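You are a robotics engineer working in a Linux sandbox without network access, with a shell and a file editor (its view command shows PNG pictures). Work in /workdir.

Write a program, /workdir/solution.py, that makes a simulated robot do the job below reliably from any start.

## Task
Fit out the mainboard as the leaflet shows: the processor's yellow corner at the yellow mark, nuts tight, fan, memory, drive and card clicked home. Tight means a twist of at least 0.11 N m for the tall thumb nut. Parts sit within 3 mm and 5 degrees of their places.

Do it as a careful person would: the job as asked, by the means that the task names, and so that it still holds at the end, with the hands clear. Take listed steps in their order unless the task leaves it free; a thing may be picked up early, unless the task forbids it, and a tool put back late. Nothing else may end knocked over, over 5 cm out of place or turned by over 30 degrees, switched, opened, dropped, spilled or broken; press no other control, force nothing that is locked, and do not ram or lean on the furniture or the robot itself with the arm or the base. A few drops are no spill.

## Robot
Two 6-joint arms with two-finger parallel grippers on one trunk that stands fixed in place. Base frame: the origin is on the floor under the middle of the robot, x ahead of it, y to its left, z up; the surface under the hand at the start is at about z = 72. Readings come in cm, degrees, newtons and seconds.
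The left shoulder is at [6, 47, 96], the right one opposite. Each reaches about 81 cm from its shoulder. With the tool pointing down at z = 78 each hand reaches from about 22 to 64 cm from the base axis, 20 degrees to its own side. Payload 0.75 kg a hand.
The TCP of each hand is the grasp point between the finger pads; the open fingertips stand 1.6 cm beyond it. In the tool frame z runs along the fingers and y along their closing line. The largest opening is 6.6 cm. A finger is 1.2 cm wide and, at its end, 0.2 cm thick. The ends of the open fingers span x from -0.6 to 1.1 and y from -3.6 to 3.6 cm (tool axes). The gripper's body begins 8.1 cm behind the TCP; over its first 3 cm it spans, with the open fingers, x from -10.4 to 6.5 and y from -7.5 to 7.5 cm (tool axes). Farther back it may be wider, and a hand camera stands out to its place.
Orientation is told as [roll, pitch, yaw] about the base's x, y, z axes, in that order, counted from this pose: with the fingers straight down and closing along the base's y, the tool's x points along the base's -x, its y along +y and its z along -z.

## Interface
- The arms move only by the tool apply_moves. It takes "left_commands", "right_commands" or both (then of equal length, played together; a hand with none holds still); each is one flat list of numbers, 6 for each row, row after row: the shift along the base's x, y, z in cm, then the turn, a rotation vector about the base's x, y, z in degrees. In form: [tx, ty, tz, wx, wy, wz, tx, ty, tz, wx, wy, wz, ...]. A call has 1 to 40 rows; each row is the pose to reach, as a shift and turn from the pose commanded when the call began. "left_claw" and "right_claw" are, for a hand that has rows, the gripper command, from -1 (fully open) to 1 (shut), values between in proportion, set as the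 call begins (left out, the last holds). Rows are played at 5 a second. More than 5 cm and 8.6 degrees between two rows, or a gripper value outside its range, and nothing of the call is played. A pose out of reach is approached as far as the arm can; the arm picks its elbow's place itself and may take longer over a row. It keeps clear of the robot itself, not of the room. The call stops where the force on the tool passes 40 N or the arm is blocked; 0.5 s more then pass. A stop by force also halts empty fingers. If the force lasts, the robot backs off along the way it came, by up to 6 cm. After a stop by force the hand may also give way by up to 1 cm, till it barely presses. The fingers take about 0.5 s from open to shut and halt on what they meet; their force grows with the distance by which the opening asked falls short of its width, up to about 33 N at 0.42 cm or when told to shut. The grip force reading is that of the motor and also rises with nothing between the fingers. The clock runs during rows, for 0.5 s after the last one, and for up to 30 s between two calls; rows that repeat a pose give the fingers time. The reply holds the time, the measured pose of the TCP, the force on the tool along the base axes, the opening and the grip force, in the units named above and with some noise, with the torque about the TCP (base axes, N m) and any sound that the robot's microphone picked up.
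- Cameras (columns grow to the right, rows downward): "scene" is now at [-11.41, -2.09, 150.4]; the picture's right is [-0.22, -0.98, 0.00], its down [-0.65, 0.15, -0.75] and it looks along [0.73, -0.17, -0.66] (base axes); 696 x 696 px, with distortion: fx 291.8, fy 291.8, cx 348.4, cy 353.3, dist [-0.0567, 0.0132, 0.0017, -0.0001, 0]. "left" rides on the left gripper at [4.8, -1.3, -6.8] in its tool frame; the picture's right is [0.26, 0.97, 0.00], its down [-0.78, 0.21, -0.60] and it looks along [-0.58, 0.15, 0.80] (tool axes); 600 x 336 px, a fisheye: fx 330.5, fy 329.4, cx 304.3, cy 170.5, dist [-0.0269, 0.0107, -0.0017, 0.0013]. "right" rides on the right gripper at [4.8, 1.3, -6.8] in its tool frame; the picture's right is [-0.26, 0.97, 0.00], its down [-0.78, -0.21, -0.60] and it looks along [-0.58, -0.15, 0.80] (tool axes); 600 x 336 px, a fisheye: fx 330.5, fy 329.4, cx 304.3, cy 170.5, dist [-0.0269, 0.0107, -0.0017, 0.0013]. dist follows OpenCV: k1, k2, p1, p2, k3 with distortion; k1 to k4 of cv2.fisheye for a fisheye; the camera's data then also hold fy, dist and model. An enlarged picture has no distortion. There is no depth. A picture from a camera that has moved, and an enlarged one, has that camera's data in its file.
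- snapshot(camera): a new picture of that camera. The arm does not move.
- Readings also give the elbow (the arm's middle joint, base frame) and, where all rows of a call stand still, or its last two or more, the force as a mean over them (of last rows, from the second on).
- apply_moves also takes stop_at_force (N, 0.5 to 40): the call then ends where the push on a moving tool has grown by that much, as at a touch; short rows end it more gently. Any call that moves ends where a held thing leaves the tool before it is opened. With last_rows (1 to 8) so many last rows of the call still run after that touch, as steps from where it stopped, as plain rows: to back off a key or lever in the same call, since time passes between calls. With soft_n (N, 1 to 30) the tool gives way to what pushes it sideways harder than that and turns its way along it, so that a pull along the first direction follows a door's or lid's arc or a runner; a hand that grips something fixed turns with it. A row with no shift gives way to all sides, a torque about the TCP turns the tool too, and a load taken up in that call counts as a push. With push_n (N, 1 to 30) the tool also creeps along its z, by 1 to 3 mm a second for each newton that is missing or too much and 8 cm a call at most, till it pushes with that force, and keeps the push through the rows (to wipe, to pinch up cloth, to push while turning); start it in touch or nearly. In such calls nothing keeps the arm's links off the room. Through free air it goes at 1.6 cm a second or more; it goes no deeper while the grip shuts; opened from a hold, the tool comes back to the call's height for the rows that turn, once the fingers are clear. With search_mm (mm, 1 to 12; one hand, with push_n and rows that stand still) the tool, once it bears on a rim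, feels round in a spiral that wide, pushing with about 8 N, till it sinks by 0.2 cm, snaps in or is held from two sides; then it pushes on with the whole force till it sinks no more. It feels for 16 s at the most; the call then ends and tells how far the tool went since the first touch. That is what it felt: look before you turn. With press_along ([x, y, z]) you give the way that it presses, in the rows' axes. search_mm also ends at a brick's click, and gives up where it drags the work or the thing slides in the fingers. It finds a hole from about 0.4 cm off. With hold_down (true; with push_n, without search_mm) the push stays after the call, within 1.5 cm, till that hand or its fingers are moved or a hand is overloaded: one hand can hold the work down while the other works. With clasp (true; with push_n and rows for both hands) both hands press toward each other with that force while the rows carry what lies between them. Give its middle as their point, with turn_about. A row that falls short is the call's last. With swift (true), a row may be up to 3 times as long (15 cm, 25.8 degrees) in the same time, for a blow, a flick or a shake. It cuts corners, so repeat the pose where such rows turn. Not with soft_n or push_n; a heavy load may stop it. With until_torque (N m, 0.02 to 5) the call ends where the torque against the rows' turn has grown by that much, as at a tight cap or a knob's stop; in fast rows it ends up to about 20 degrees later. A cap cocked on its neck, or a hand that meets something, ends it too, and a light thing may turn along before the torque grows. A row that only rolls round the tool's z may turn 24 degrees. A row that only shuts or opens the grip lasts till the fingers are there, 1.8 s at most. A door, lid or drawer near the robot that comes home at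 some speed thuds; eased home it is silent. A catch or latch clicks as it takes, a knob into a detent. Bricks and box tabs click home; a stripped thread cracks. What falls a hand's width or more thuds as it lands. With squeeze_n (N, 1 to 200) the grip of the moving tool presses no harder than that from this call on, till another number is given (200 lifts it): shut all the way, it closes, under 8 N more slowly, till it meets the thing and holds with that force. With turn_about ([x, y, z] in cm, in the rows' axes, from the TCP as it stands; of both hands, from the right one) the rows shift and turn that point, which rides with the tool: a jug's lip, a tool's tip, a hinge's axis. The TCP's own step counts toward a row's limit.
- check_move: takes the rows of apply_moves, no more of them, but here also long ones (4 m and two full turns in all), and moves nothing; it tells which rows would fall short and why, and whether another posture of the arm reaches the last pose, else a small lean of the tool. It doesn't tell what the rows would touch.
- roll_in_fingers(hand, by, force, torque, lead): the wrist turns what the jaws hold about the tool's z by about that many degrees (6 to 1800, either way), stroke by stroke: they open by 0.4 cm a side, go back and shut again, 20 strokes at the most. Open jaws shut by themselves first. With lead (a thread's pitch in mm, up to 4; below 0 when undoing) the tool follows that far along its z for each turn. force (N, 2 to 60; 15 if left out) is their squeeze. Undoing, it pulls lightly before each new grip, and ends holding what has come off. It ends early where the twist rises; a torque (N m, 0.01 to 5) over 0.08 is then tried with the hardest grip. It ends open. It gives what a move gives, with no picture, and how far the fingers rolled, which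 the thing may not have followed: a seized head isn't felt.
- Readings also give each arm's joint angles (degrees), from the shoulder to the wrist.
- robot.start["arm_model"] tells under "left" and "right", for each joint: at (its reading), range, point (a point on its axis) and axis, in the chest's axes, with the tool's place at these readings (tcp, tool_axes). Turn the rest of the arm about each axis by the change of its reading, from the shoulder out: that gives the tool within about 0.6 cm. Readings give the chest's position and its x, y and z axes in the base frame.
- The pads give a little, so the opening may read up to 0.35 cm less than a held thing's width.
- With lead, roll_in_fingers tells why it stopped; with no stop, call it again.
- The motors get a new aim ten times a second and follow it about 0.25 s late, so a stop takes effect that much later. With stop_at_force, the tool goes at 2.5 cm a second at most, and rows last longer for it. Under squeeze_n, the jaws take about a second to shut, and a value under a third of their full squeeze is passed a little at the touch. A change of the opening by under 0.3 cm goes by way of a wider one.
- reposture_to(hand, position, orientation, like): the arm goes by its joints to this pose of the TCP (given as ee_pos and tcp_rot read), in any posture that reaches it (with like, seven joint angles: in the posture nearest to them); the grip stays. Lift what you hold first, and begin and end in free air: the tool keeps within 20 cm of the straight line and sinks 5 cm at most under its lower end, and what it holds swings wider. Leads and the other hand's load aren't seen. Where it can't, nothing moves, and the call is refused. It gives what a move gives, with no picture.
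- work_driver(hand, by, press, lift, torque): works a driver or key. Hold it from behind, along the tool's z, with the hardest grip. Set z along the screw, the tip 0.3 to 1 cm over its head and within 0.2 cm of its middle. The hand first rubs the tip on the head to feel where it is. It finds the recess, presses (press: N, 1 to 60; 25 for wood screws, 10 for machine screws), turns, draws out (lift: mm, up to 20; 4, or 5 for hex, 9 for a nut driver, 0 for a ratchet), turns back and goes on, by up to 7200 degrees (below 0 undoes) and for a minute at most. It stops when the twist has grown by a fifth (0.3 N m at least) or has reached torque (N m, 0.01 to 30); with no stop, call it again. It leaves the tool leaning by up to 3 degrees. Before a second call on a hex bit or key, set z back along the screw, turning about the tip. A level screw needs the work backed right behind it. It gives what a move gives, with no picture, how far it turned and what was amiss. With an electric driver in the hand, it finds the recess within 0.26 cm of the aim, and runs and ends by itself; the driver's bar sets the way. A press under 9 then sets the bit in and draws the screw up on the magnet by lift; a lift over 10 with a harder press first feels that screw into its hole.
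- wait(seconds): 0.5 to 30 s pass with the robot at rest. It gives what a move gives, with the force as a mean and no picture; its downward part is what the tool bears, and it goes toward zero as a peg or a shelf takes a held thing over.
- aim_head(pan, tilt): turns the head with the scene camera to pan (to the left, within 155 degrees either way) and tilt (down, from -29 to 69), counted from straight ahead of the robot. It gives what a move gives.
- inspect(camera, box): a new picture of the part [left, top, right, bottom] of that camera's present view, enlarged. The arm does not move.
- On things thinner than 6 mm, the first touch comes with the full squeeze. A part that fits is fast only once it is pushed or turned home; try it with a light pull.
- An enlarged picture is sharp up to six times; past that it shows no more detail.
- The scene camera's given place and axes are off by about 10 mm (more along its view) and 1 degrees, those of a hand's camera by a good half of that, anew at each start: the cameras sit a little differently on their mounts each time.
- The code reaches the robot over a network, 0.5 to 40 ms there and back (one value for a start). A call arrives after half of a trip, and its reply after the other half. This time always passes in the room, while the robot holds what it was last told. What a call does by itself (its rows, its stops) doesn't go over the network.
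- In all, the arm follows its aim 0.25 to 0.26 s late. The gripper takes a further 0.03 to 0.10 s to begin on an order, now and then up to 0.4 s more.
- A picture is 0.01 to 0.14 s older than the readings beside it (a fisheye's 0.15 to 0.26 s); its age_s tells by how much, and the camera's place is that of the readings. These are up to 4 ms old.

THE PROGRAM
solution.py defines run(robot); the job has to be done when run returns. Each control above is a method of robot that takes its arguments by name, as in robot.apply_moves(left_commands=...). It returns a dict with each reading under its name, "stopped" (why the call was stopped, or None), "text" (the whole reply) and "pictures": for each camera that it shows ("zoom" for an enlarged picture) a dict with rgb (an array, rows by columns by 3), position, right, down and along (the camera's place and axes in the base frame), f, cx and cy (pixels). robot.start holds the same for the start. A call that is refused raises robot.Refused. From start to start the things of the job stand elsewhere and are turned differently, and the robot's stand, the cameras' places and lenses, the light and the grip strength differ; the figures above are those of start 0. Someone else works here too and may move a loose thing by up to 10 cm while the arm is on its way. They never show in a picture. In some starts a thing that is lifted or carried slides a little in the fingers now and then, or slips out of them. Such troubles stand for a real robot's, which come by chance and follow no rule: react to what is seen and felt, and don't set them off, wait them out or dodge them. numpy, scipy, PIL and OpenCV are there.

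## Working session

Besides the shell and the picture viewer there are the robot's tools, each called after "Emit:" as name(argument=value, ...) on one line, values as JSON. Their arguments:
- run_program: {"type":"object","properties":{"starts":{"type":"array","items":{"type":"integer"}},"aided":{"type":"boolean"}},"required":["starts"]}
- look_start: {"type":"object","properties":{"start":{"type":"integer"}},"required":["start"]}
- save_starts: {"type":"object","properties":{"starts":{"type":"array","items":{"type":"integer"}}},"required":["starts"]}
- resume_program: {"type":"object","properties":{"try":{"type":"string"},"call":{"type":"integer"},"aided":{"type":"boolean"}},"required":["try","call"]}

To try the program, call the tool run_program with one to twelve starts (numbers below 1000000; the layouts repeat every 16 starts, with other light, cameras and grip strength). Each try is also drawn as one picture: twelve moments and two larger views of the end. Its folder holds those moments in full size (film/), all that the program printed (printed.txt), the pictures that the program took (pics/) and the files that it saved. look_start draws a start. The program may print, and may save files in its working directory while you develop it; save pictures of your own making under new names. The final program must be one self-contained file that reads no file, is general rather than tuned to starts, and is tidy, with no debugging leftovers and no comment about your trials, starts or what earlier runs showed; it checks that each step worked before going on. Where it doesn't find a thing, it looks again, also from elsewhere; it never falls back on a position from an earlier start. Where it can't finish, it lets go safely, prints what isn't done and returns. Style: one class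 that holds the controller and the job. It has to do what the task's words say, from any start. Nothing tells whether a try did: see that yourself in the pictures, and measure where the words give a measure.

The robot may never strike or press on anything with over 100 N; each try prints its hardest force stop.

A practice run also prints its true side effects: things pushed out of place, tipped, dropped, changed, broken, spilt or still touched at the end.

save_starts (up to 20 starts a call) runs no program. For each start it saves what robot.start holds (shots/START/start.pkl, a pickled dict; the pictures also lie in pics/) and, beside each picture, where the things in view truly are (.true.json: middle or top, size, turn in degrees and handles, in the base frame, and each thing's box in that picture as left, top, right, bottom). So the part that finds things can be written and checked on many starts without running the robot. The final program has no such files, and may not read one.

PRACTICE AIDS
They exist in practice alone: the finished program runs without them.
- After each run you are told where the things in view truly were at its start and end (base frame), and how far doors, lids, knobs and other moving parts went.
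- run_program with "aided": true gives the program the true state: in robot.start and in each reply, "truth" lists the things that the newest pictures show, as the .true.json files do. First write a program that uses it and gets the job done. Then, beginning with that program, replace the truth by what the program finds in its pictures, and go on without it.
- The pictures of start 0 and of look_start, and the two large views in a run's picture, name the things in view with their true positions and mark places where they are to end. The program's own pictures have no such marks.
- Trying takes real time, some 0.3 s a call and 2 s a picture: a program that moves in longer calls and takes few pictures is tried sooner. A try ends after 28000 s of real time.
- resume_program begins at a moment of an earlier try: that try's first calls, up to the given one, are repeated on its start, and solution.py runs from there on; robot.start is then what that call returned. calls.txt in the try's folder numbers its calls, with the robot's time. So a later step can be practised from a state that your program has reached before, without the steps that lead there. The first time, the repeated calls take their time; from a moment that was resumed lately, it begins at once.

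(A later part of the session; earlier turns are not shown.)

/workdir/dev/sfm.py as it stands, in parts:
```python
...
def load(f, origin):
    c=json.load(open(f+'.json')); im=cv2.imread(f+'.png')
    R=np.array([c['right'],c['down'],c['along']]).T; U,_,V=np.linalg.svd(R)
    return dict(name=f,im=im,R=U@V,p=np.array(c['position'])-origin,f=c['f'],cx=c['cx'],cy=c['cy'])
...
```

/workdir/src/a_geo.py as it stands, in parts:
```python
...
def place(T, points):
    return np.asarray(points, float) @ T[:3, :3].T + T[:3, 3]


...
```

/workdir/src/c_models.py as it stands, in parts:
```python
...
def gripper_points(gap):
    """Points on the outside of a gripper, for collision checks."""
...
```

```bash
cd /workdir; export OMP_NUM_THREADS=1 OPENBLAS_NUM_THREADS=1; cat > dev/t71.py <<'P'
exec(open('/workdir/dev/lib.py').read())
rows=pickle.load(open('/workdir/dev/probe_rows.pkl','rb'))
good=[r for r in rows if 'every row' in r[5]]
bad=[r for r in rows if r[0] and 'joint' not in r[5] and 'other arm' not in r[5] and 'another posture' not in r[5]]
print(len(good),len(bad))
G=gripper_points(6.6)
print(G.min(0),G.max(0),len(G))
def short(r): return float(re.findall(r'short by ([\d.]+) cm',r[5])[0])
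for r in sorted(bad,key=lambda r:-r[2][0,3])[:45]:
    P=place(r[2],G); k=P[:,0].argmin()
    print(r[4][0],r[1].round(), 'tcp',r[2][:3,3].round(1),'wrist',r[3][4].round(1),'minx',P[k].round(1),short(r))
print()
for r in sorted(good,key=lambda r:r[2][0,3])[:25]:
    P=place(r[2],G); k=P[:,0].argmin()
    print(r[4][0],r[1].round(), 'tcp',r[2][:3,3].round(1),'wrist',r[3][4].round(1),'minx',P[k].round(1))
import matplotlib
P
python dev/t71.py 2>&1 | tail -80; grep -n "def surroundings" -A14 src/c_models.py; grep -n "def gripper" -A14 src/c_models.py
```

```text
1416 145
[-10.6  -7.5 -23. ] [6.6  7.5  1.55] 188
r [ 64.  33. 124. -59.  59. -44.] tcp [ 32.3 -27.4  77.5] wrist [ 20.8 -17.3  90.4] minx [ 14.5 -18.4  90.3] 0.4
r [ 75.  66.  46. -32.  70. -86.] tcp [30.9  6.4 74.5] wrist [21.2  8.6 91.8] minx [14.1  6.6 82.3] 3.6
l [-20.  10. 156.  82.  22.  56.] tcp [29.  47.7 77.3] wrist [23.1 53.4 95.5] minx [14.4 53.4 87.2] 1.5
r [ 67.  26. 122. -47.  33. -50.] tcp [ 27.9 -15.7  77.1] wrist [ 19.5 -15.2  95.3] minx [ 11.9 -13.4  86.2] 1.8
l [ 43.  26. 134. -37.  53. -86.] tcp [27.9 39.6 76.6] wrist [27.1 27.2 92.3] minx [16.5 29.4 87.2] 0.5
l [-23.  12. 154.  66.  28.  53.] tcp [27.6 46.9 76.9] wrist [23.8 54.6 94.9] minx [15.5 57.  86.7] 1.1
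l [ 56.  22. 133. -33.  29. -57.] tcp [26.7 25.8 74.9] wrist [22.4 22.8 94.2] minx [13.8 19.4 86.5] 2.2
l [ 19.   7. 161. -84.  57. -51.] tcp [26.7 57.5 84.6] wrist [20.7 41.9 95.6] minx [13.  45.2 87. ] 2.5
r [ 77.  39. 132. -67.  59. 120.] tcp [ 26.4 -27.9  74.7] wrist [ 12.3 -19.5  86. ] minx [  7.1 -17.   83. ] 4.3
l [ 69.  54.  84. -25.  88. -36.] tcp [26.3 17.2 74.1] wrist [23.   2.3 86.8] minx [16.3  9.2 80.7] 2.1
r [ 66.  35. 122. -38.  59.  32.] tcp [ 25.9 -28.1  74.8] wrist [ 19.5 -16.1  89.5] minx [ 13.3 -16.4  91.1] 3.2
l [-50.  11. 150.  53.  48.  89.] tcp [25.9 52.4 80.3] wrist [19.4 63.3 95.8] minx [11.  60.6 87.8] 1.5
l [ 62.  37. 115. -31.  79. -25.] tcp [25.8 30.7 78.5] wrist [23.1 14.4 89.7] minx [16.2 21.  83.5] 0.6
r [ 68.  45.  90. -17.  70. -73.] tcp [ 25.7 -13.4  74.1] wrist [23.7 -4.  91.6] minx [13.9 -3.8 84.7] 2.8
l [ -50.    3.  165.   76.   49. -102.] tcp [25.7 47.7 82.7] wrist [14.9 57.7 96.2] minx [ 9.4 60.4 94.3] 0.8
r [ 63.  29. 130. -40.  55.  66.] tcp [ 25.6 -31.2  76. ] wrist [ 19.7 -19.7  91.3] minx [ 13.8 -17.3  91.1] 1.8
r [ 71.  19. 144. -63.  48. 111.] tcp [ 25.5 -30.4  79.1] wrist [ 13.7 -24.   93.9] minx [  8.2 -21.1  92.4] 2.8
r [ 62.  24. 131. -36.  25. -11.] tcp [ 25.4 -21.2  74.7] wrist [ 20.4 -20.3  94. ] minx [ 14.5 -19.5  84.2] 3.0
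r [ 62.  17. 141. -44.  59. -62.] tcp [ 25.  -36.2  81. ] wrist [ 18.1 -24.1  95.3] minx [ 10.  -27.3  87.2] 3.2
l [-64.  27. 150.  70.  45. -34.] tcp [25.  55.8 75.6] wrist [15.  65.3 90. ] minx [10.  62.3 92.7] 4.3
r [-28.  28. 155.  78.  47.  25.] tcp [ 25.  -40.8  76.5] wrist [ 21.7 -55.3  89.9] minx [ 14.2 -55.3  80.5] 1.6
r [-52.  22. 164.  81.  53. -49.] tcp [ 24.6 -45.3  80.1] wrist [ 14.4 -57.8  91.9] minx [  8.6 -56.   93.9] 3.4
r [-22. -30. 172.  75.  44. -13.] tcp [ 24.6 -40.   87.8] wrist [ 14.1 -50.3 101.3] minx [  7.8 -49.  101.8] 1.2
r [ 75.  19. 130. -50.  46. -93.] tcp [ 24.6 -21.2  80. ] wrist [ 14.2 -17.4  96.6] minx [  7.7 -21.7  87.5] 1.1
r [ 81.  29. 137. -71.  53.  89.] tcp [ 24.6 -24.8  77.3] wrist [ 10.1 -20.3  90.2] minx [  4.  -21.3  88.4] 1.4
l [-56.  25. 142.  44.  48.  82.] tcp [24.4 55.8 76.1] wrist [19.9 67.7 91.5] minx [10.5 62.3 86.5] 1.7
r [ 40.  14. 151. -48.  44. -87.] tcp [ 24.4 -45.1  78.4] wrist [ 21.8 -33.9  94.8] minx [ 11.7 -37.7  89.7] 1.2
l [ 78.  34. 132. -52.  67. -49.] tcp [24.4 30.6 78.1] wrist [12.2 18.6 88.5] minx [ 6.1 20.5 89.3] 4.4
r [ -66.   33.  160.   93.   46. -166.] tcp [ 24.3 -52.6  75.1] wrist [ 12.1 -60.5  88.7] minx [  6.5 -57.7  89.8] 4.0
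l [ -0.  11. 151.  44.  36. 109.] tcp [24.3 39.1 77.8] wrist [27.1 47.1 95.9] minx [15.1 45.8 85.4] 0.9
r [-65.  38. 130.  41.  68. -30.] tcp [ 24.3 -57.5  76.2] wrist [ 18.5 -73.7  86.6] minx [ 12.5 -73.9  88.7] 1.0
r [-40.  32. 142.  46.  55. 137.] tcp [ 24.2 -47.1  75.9] wrist [ 24.4 -62.5  88.6] minx [ 14.7 -50.4  85.2] 1.8
r [-80.  17. 155.  65.  63. -96.] tcp [ 24.1 -56.4  83.1] wrist [  9.3 -65.3  93.1] minx [  3.5 -65.5  90.5] 1.0
l [-48. -32. 171.  61.  38.  48.] tcp [24.  50.8 86.2] wrist [ 12.1  53.7 102. ] minx [  5.8  52.9 101.2] 0.8
r [ 68.  41. 119. -34.  70. -57.] tcp [ 23.8 -30.7  74.6] wrist [ 18.9 -15.2  86.2] minx [ 10.3 -18.6  78.5] 1.0
r [ 56.  29. 149. -59.  41. 106.] tcp [ 23.6 -40.9  74. ] wrist [ 17.8 -29.6  89.4] minx [ 12.9 -25.5  88.5] 5.0
l [ 68.  28. 113. -25.  80. -37.] tcp [23.6 25.5 82.4] wrist [20.1 11.5 96.2] minx [13.4 18.2 89.8] 0.6
r [ 66.  33. 112. -23.  76. 135.] tcp [ 23.6 -26.1  79. ] wrist [ 21.5 -12.   93. ] minx [ 14.3 -19.1  87.8] 0.8
r [ 15.  12. 154. -47.  32. -49.] tcp [ 23.5 -50.3  76.9] wrist [ 24.4 -41.9  95. ] minx [ 15.7 -46.1  84.3] 0.6
r [ 65.  35. 105.  20.  22.  -2.] tcp [23.5 -2.7 75. ] wrist [23.2 -9.5 93.8] minx [15.4 -4.7 86.9] 1.4
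l [ 35.  21. 153. -58.  52. 147.] tcp [23.4 51.1 78.9] wrist [21.8 36.1 91.9] minx [14.3 43.3 87.1] 2.3
l [ 65.  24. 143. -47.  46. 131.] tcp [23.3 34.8 76.3] wrist [16.4 24.7 92. ] minx [10.2 25.4 93.6] 5.7
r [ 61.  26. 136. -34.  48. -16.] tcp [ 23.3 -33.   75.5] wrist [ 19.5 -22.6  92.1] minx [ 13.1 -26.3  83.4] 4.4
l [ 75.   1. 170. -67.  61. 102.] tcp [23.1 45.6 85.6] wrist [ 9.  36.3 96.3] minx [ 3.3 35.3 93.5] 5.4
r [-42.  15. 149.  41.  54. -16.] tcp [ 23.1 -48.1  80. ] wrist [ 22.3 -61.5  94.7] minx [ 14.5 -56.5  88.1] 1.1

l [ 71.   7. 134. -26.  72. 155.] tcp [20.  31.7 86.3] wrist [ 15.1  20.1 101.7] minx [ 9.2 25.2 93.4]
l [ 59.   7. 130. -18.  87. 116.] tcp [20.  35.6 89.3] wrist [ 21.6  21.2 103.1] minx [12.9 31.1 97.3]
l [ 24. -36. 152. -33.  79.  88.] tcp [20.  52.5 94.5] wrist [ 18.9  41.2 110.9] minx [ 11.4  47.4 105. ]
r [-26. -24. 141. -12.  70.   9.] tcp [ 20.1 -58.2  92.6] wrist [ 23.9 -55.7 112. ] minx [ 14.3 -56.4 100. ]
l [-18. -24. 144.  32.  88.  67.] tcp [20.1 40.4 95.8] wrist [ 24.1  52.9 110.8] minx [ 14.   48.1 101.7]
r [ 14. -42. 166. -39.  54.  30.] tcp [ 20.1 -53.8  88.5] wrist [ 15.  -44.8 105.6] minx [ 10.1 -40.6 105.4]
r [ 40.  17. 122.  37.  69.  60.] tcp [ 20.2 -20.5  85. ] wrist [ 32.2 -24.8 100.3] minx [ 16.7 -22.3  85.2]
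r [  6. -40. 146. -14.  75. -93.] tcp [ 20.2 -50.2  95. ] wrist [ 20.1 -45.6 114.4] minx [ 12.1 -45.8 106.2]
r [  -2.  -37.  149.   17.   71. -100.] tcp [ 20.2 -41.9  93.3] wrist [ 20.4 -47.5 112.5] minx [ 12.7 -41.3 102. ]
l [ -13.  -17.  149.   33.   75. -125.] tcp [20.2 39.4 90.8] wrist [ 24.6  51.2 106.3] minx [ 14.6  42.7 100.3]
l [ 76. -30. 158. -91.  22.  62.] tcp [20.2 21.4 94.8] wrist [  9.4  33.6 106.3] minx [  3.5  31.8 108. ]
l [ 71.  31.  72.   8.  71. 130.] tcp [20.2 -2.8 92. ] wrist [ 22.2  -0.1 111.7] minx [ 12.9  -1.  100.7]
l [  29.  -32.  155.   65.   43. -121.] tcp [20.3 24.9 95.1] wrist [ 18.6  40.  108.1] minx [ 11.1  32.9 103.1]
r [   7.  -59.  157.  -14.   62. -127.] tcp [ 20.3 -49.5  93.9] wrist [ 13.1 -46.2 112.2] minx [  6.1 -42.3 103.4]
l [-24. -26. 139.  -1.  78. -83.] tcp [20.3 53.8 94. ] wrist [ 24.1  55.2 113.6] minx [ 13.9  53.4 103.6]
r [-30. -14. 148. -11.  51.  32.] tcp [ 20.3 -58.8  85.9] wrist [ 23.3 -57.1 105.5] minx [ 13.6 -59.6  95.2]
l [-56. -63. 161.  27.  58. -52.] tcp [20.4 54.5 94.7] wrist [  9.2  51.7 111. ] minx [  3.3  54.4 111.2]
l [ 57.  17. 103.  10.  85.  72.] tcp [20.4 18.1 90.1] wrist [ 27.8  13.  107.9] minx [16.2 16.6 98.5]
r [-41. -12. 140.  25.  91.  79.] tcp [ 20.4 -48.1  94.1] wrist [ 23.5 -62.1 108. ] minx [ 12.9 -59.3  96.4]
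r [ 64.  41.  78.  63.  46. -89.] tcp [20.4 12.  87.5] wrist [ 28.   -1.6 100. ] minx [16.   5.3 95.8]
l [ 62.  -6. 144. -12.  34. -41.] tcp [20.4 25.1 84.8] wrist [ 16.8  26.8 104.4] minx [10.2 25.8 95.1]
r [ 13.  -4. 146.  10.  59.  -1.] tcp [ 20.4 -40.8  84.4] wrist [ 27.8 -42.1 102.9] minx [ 16.4 -39.5  92.9]
l [ 21.  -1. 127.  36.  91.  37.] tcp [20.4 29.1 95.3] wrist [ 33.8  36.5 108.1] minx [17.2 31.3 94.9]
l [ -3. -42. 154.  -5.  61. -78.] tcp [20.4 49.2 91.3] wrist [ 18.1  47.6 111. ] minx [ 11.   49.8 102.3]
r [ 28. -46. 158.  25.  43. -82.] tcp [ 20.4 -32.7  93. ] wrist [ 15.3 -42.  109.9] minx [  9.7 -35.5 102.3]
Traceback (most recent call last):
  File "/workdir/dev/t71.py", line 16, in <module>
    import matplotlib
ModuleNotFoundError: No module named 'matplotlib'
128:def surroundings():
129-    """The table, the bulk of the blue board, and the leaflet and whatever else stands behind it."""
130-    return [box(90, 90, (-9, 0), WHITE), box((-14.3, 10.7), 39, (0, KIT_TOP), BLUE),
131-            box((16, 60), 90, (0, 9), WHITE), box((19, 60), 90, (9, 40), WHITE)]
132-
133-
134-def gripper_points(gap):
135-    """Points on the outside of a gripper, for collision checks."""
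136-    finger = [(x + k * dx, gap / 2 + y + k * dy, 1.55 - k) for k in (0, .4, .8, 1.3, 2, 3, 4.2, 5.5)
137-              for x, dx in ((-.2, -.37), (.36, 0), (.92, .2)) for y, dy in ((0, .1), (.2, .45))]
138-    finger += [(x, gap / 2 + y, z) for x in (-2.3, 2.8) for y in (.6, 2.7) for z in (-5, -8)]
139-    body = [(x, y, z) for x in (-3.3, 0, 3.3) for y in np.linspace(-7.5, 7.5, 7) for z in (-8.1, -12)]
140-    body += [(x, y, z) for x in (4, 6.6) for y in (-2.7, 0, 2.7) for z in (-6.3, -9.5)]
141-    body += [(x, y, z) for x in (-6, -8.2, -10.6) for y in (-2.5, 0, 2.5) for z in (-8.3, -15)]
142-    body += [(x, y, -23) for x, y in square(4, 4)]
122:def gripper(gap):
123-    """The fingers, and the body behind them with its camera and its motor."""
124-    return fingers(gap) + [box(3.3, 7.5, (-12, -8.1), BLACK), box((3.3, 6.6), 2.7, (-9.5, -6.3), BLACK),
125-                           box((-10.6, -3.3), 2.5, (-15, -8.3), BLACK), box(4, 4, (-23, -12), BLACK)]
126-
127-
128-def surroundings():
129-    """The table, the bulk of the blue board, and the leaflet and whatever else stands behind it."""
130-    return [box(90, 90, (-9, 0), WHITE), box((-14.3, 10.7), 39, (0, KIT_TOP), BLUE),
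131-            box((16, 60), 90, (0, 9), WHITE), box((19, 60), 90, (9, 40), WHITE)]
132-
133-
134:def gripper_points(gap):
135-    """Points on the outside of a gripper, for collision checks."""
136-    finger = [(x + k * dx, gap / 2 + y + k * dy, 1.55 - k) for k in (0, .4, .8, 1.3, 2, 3, 4.2, 5.5)
137-              for x, dx in ((-.2, -.37), (.36, 0), (.92, .2)) for y, dy in ((0, .1), (.2, .45))]
138-    finger += [(x, gap / 2 + y, z) for x in (-2.3, 2.8) for y in (.6, 2.7) for z in (-5, -8)]
139-    body = [(x, y, z) for x in (-3.3, 0, 3.3) for y in np.linspace(-7.5, 7.5, 7) for z in (-8.1, -12)]
140-    body += [(x, y, z) for x in (4, 6.6) for y in (-2.7, 0, 2.7) for z in (-6.3, -9.5)]
141-    body += [(x, y, z) for x in (-6, -8.2, -10.6) for y in (-2.5, 0, 2.5) for z in (-8.3, -15)]
142-    body += [(x, y, -23) for x, y in square(4, 4)]
143-    return np.r_[finger, np.array(finger) * [1, -1, 1], body]
```

```bash
cd /workdir; export OMP_NUM_THREADS=1 OPENBLAS_NUM_THREADS=1; cat > dev/t71.py <<'P'
exec(open('/workdir/dev/lib.py').read())
from scipy.optimize import minimize
rows=pickle.load(open('/workdir/dev/probe_rows.pkl','rb'))
good=[r for r in rows if 'every row' in r[5]]
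bad=[r for r in rows if r[0] and 'joint' not in r[5] and 'other arm' not in r[5] and 'another posture' not in r[5]]
allr=good+bad; y=np.r_[np.ones(len(good)),-np.ones(len(bad))]
T=np.array([r[2] for r in allr]); PT=np.array([r[3] for r in allr]); Q=np.array([r[1] for r in allr])
def pts(p): return T[:,:3,3]+T[:,:3,:3]@np.array(p,float)
# single point vs slanted plane
def fitm(model,x0,name):
    def loss(x): return np.logaddexp(0,-y*model(x)*1.5).sum()
    r=minimize(loss,x0,method='Nelder-Mead',options=dict(maxiter=6000,maxfev=6000)); r=minimize(loss,r.x,method='Powell')
    m=model(r.x); print(name,r.x.round(2),round(r.fun,1),'bad missed',(m[y<0]>0).sum(),'good lost',(m[y>0]<0).sum(),'worst',np.sort(m[y<0])[-6:].round(1), 'good<1', (m[y>0]<1).sum())
    return r.x,m
def m1(x):
    P=pts((x[0],0,x[1])); return np.hypot(P[:,0]-x[2],P[:,2]-x[3])-x[4]
x,m=fitm(m1,[0,-8,6,75,15],'one point, bar')
def m2(x):
    P=pts((x[0],0,x[1])); return np.hypot((P[:,0]-x[2]).clip(0),(P[:,2]-x[3]).clip(0))-x[4]
x,m=fitm(m2,[0,-8,10,78,10],'one point, box')
def m3(x):
    out=[]
    for a,b,r in ((x[0],x[1],x[4]),(x[5],x[6],x[7])):
        P=pts((a,0,b)); out.append(np.hypot((P[:,0]-x[2]).clip(0),(P[:,2]-x[3]).clip(0))-r)
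    return np.min(out,0)
x,m=fitm(m3,[0,-8,10,78,10,0,0,8],'two points, box')
for k in np.argsort(-m*(y<0))[:14]: print(round(m[k],1),allr[k][4][0],Q[k].round(),T[k,:3,3].round(1),'elbow',PT[k,2].round(),'wrist',PT[k,4].round(),re.findall(r'short by ([\d.]+) cm',allr[k][5]))
for k in np.argsort(m*(y>0))[:8]: print('good',round(m[k],1),allr[k][4][0],Q[k].round(),T[k,:3,3].round(1),'elbow',PT[k,2].round(),'wrist',PT[k,4].round())
P
python dev/t71.py 2>&1 | tail -80
```

```text
one point, bar [ -0.71  -6.43 -34.05  58.7   63.03] 140.1 bad missed 31 good lost 22 worst [2.1 2.1 2.2 2.6 3.1 3.1] good<1 57
one point, box [ -0.71  -6.43 -34.05  58.7   63.03] 140.1 bad missed 31 good lost 22 worst [2.1 2.1 2.2 2.6 3.1 3.1] good<1 57
two points, box [ -1.07  -9.3  -10.39  70.31  37.18   0.35  -1.37  33.75] 125.5 bad missed 26 good lost 21 worst [1.5 1.6 1.7 2.1 2.2 2.8] good<1 62
2.8 r [ 80. -53. 165. -49.  82. 152.] [ 21.5 -44.7  94.2] elbow [  2. -67. 119.] wrist [  7. -40. 107.] ['1.7']
2.2 l [ 23. -57. 168. -49.  64. -22.] [20.6 55.3 92.4] elbow [-14.  56. 117.] wrist [ 12.  45. 107.] ['1.6']
2.1 l [ 43.  26. 134. -37.  53. -86.] [27.9 39.6 76.6] elbow [ 19.  34. 120.] wrist [27. 27. 92.] ['0.5']
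1.7 l [ 30.   5. 143. -24.  77. 115.] [20.3 48.  86.8] elbow [ 13.  43. 125.] wrist [ 27.  35. 100.] ['0.5']
1.6 l [-20.  10. 156.  82.  22.  56.] [29.  47.7 77.3] elbow [ 16.  51. 125.] wrist [23. 53. 95.] ['1.5']
1.5 r [ 64.  33. 124. -59.  59. -44.] [ 32.3 -27.4  77.5] elbow [ 15. -28. 118.] wrist [ 21. -17.  90.] ['0.4']
1.4 l [ -28.   12.  134.    8.   79. -106.] [20.4 51.6 85.3] elbow [ 17.  53. 124.] wrist [32. 61. 99.] ['0.3']
1.4 r [-22. -30. 172.  75.  44. -13.] [ 24.6 -40.   87.8] elbow [ -3. -43. 125.] wrist [ 14. -50. 101.] ['1.2']
1.4 l [  58.  -67.  167.  -44.   69. -112.] [21.8 46.4 93.6] elbow [ -7.  68. 113.] wrist [  8.  43. 108.] ['0.5']
1.3 l [ -0.  11. 151.  44.  36. 109.] [24.3 39.1 77.8] elbow [ 17.  47. 124.] wrist [27. 47. 96.] ['0.9']
1.2 l [ 19.   7. 161. -84.  57. -51.] [26.7 57.5 84.6] elbow [ 15.  44. 125.] wrist [21. 42. 96.] ['2.5']
1.1 l [-23.  12. 154.  66.  28.  53.] [27.6 46.9 76.9] elbow [ 17.  52. 124.] wrist [24. 55. 95.] ['1.1']
1.0 r [-30.  -8. 150.  13.  55.  43.] [ 20.7 -51.   84.2] elbow [  7. -48. 127.] wrist [ 24. -57. 103.] ['1.1']
0.7 r [-48.   0. 142.  10.  51.  10.] [ 21.2 -59.9  82.8] elbow [ 10. -52. 126.] wrist [ 22. -65. 102.] ['0.5']
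good -3.8 r [ 74.  -7. 157. -62.  37. -39.] [ 21.7 -30.1  84. ] elbow [  7. -45. 127.] wrist [ 11. -30. 101.]
good -2.9 l [ 59.  -4. 156. -41.  42. -84.] [21.8 37.9 82. ] elbow [  8.  44. 126.] wrist [ 15.  32. 100.]
good -2.6 r [-54.  26. 139.  35.  64.  74.] [ 22.8 -52.4  79. ] elbow [ 17. -62. 120.] wrist [ 22. -68.  91.]
good -1.6 l [ 75.  15. 139. -64.  53.  22.] [26.6 26.  82.7] elbow [  9.  34. 123.] wrist [13. 21. 97.]
good -1.5 r [ 84.   7. 138. -65.  64. -14.] [ 24.7 -23.3  88.9] elbow [  7. -38. 125.] wrist [  9. -21. 101.]
good -1.3 r [ 67.  27. 114. -17.  78. -61.] [ 21.7 -25.3  82. ] elbow [ 13. -30. 120.] wrist [ 21. -12.  97.]
good -1.1 l [ 38.  11. 145.  40.  30. 161.] [20.9 27.2 77.9] elbow [ 15.  40. 124.] wrist [25. 32. 97.]
good -0.9 r [-74.  -3. 159.  74.  52. -63.] [ 25.3 -59.7  85.8] elbow [  7. -51. 126.] wrist [ 11. -63.  99.]
```

```bash
cd /workdir; export OMP_NUM_THREADS=1 OPENBLAS_NUM_THREADS=1; sed -i '/^def m1/,$d' dev/t71.py; cat >> dev/t71.py <<'P'
SH=PT[:,0]
def col(P,top): return np.hypot(np.hypot(P[:,0]-6,P[:,1]-SH[:,1]),(P[:,2]-top).clip(0))
def m4(x):
    P=pts((x[0],0,x[1])); a=np.hypot(P[:,0]-x[2],(P[:,2]-x[3]).clip(0))-x[4]
    P=pts((x[5],0,x[6])); b=col(P,x[7])-x[8]
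    return np.minimum(a,b)
for x0 in ([0,-5,6,75,18,0,-8,90,18],[-2,-9,6,80,16,-2,-9,80,20]):
    x,m=fitm(m4,x0,'bar+column')
def m5(x):
    P=pts((x[0],0,x[1])); a=np.hypot(P[:,0]-6,(P[:,2]-x[2]).clip(0))-x[3]
    b=col(P,x[4])-x[5]
    return np.minimum(a,b)
x,m=fitm(m5,[-2,-8,75,18,85,20],'bar+column one point')
for k in np.argsort(-m*(y<0))[:10]: print(round(m[k],1),allr[k][4][0],Q[k].round(),T[k,:3,3].round(1),'elbow',PT[k,2].round(),'wrist',PT[k,4].round(),re.findall(r'short by ([\d.]+) cm',allr[k][5]))
def m6(x):
    out=[]
    for z,r in ((0,x[0]),(-8,x[1]),(-15,x[2])):
        P=pts((x[7]*(z<0),0,z)); out+= [np.hypot(P[:,0]-6,(P[:,2]-x[3]).clip(0))-x[4]-r, col(P,x[5])-x[6]-r]
    return np.min(out,0)
x,m=fitm(m6,[3,8,7,72,10,85,12,-2],'three spheres')
for k in np.argsort(-m*(y<0))[:10]: print(round(m[k],1),allr[k][4][0],Q[k].round(),T[k,:3,3].round(1),'elbow',PT[k,2].round(),'wrist',PT[k,4].round(),re.findall(r'short by ([\d.]+) cm',allr[k][5]))
P
python dev/t71.py 2>&1 | tail -80
```

```text
bar+column [-0.67 -6.86 13.41 78.76 11.76 -0.84 -7.56 82.1  19.21] 110.2 bad missed 24 good lost 22 worst [1.7 1.8 1.9 2.2 2.8 3. ] good<1 51
bar+column [ -0.42  -6.04   8.51  77.46  16.48  -2.09 -12.25  83.75  19.02] 113.4 bad missed 22 good lost 18 worst [2.4 2.6 2.8 3.1 3.1 3.9] good<1 52
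bar+column one point [-0.71 -6.96 74.91 19.98 81.97 19.09] 112.6 bad missed 26 good lost 19 worst [1.6 1.6 1.7 2.1 2.4 2.8] good<1 52
2.8 r [ 64.  33. 124. -59.  59. -44.] [ 32.3 -27.4  77.5] elbow [ 15. -28. 118.] wrist [ 21. -17.  90.] ['0.4']
2.4 l [ -28.   12.  134.    8.   79. -106.] [20.4 51.6 85.3] elbow [ 17.  53. 124.] wrist [32. 61. 99.] ['0.3']
2.1 l [ 43.  26. 134. -37.  53. -86.] [27.9 39.6 76.6] elbow [ 19.  34. 120.] wrist [27. 27. 92.] ['0.5']
1.7 r [ 41.  12. 136.  51.  40. -74.] [ 21.2 -20.4  81.4] elbow [ 15. -39. 124.] wrist [ 27. -29.  99.] ['0.8']
1.6 l [ 71.  46.  64.   6.  83. 123.] [20.4 -0.2 82.5] elbow [ 15.  23. 112.] wrist [ 24.  -4. 102.] ['1.3']
1.6 r [ 75.  66.  46. -32.  70. -86.] [30.9  6.4 74.5] elbow [ 14. -18. 103.] wrist [21.  9. 92.] ['3.6']
1.5 r [ 80. -53. 165. -49.  82. 152.] [ 21.5 -44.7  94.2] elbow [  2. -67. 119.] wrist [  7. -40. 107.] ['1.7']
1.5 l [-20.  10. 156.  82.  22.  56.] [29.  47.7 77.3] elbow [ 16.  51. 125.] wrist [23. 53. 95.] ['1.5']
1.4 r [-48.   0. 142.  10.  51.  10.] [ 21.2 -59.9  82.8] elbow [ 10. -52. 126.] wrist [ 22. -65. 102.] ['0.5']
1.4 l [ 17.  27. 131.   4.  68. -99.] [21.  41.2 78.2] elbow [ 24.  42. 120.] wrist [35. 38. 92.] ['0.3']
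three spheres [ 3.69  7.66  7.45 75.38 12.02 81.92 11.57 -0.85] 95.3 bad missed 25 good lost 17 worst [1.  1.  1.1 1.2 1.8 2.3] good<1 55
2.3 l [ 43.  26. 134. -37.  53. -86.] [27.9 39.6 76.6] elbow [ 19.  34. 120.] wrist [27. 27. 92.] ['0.5']
1.8 r [ 80. -53. 165. -49.  82. 152.] [ 21.5 -44.7  94.2] elbow [  2. -67. 119.] wrist [  7. -40. 107.] ['1.7']
1.2 r [-48.   0. 142.  10.  51.  10.] [ 21.2 -59.9  82.8] elbow [ 10. -52. 126.] wrist [ 22. -65. 102.] ['0.5']
1.1 l [-20.  10. 156.  82.  22.  56.] [29.  47.7 77.3] elbow [ 16.  51. 125.] wrist [23. 53. 95.] ['1.5']
1.0 r [ 75.  66.  46. -32.  70. -86.] [30.9  6.4 74.5] elbow [ 14. -18. 103.] wrist [21.  9. 92.] ['3.6']
1.0 r [ 64.  33. 124. -59.  59. -44.] [ 32.3 -27.4  77.5] elbow [ 15. -28. 118.] wrist [ 21. -17.  90.] ['0.4']
0.7 r [ 41.  12. 136.  51.  40. -74.] [ 21.2 -20.4  81.4] elbow [ 15. -39. 124.] wrist [ 27. -29.  99.] ['0.8']
0.6 l [-23.  12. 154.  66.  28.  53.] [27.6 46.9 76.9] elbow [ 17.  52. 124.] wrist [24. 55. 95.] ['1.1']
0.6 l [ 23. -57. 168. -49.  64. -22.] [20.6 55.3 92.4] elbow [-14.  56. 117.] wrist [ 12.  45. 107.] ['1.6']
0.4 l [ 71.  46.  64.   6.  83. 123.] [20.4 -0.2 82.5] elbow [ 15.  23. 112.] wrist [ 24.  -4. 102.] ['1.3']
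```

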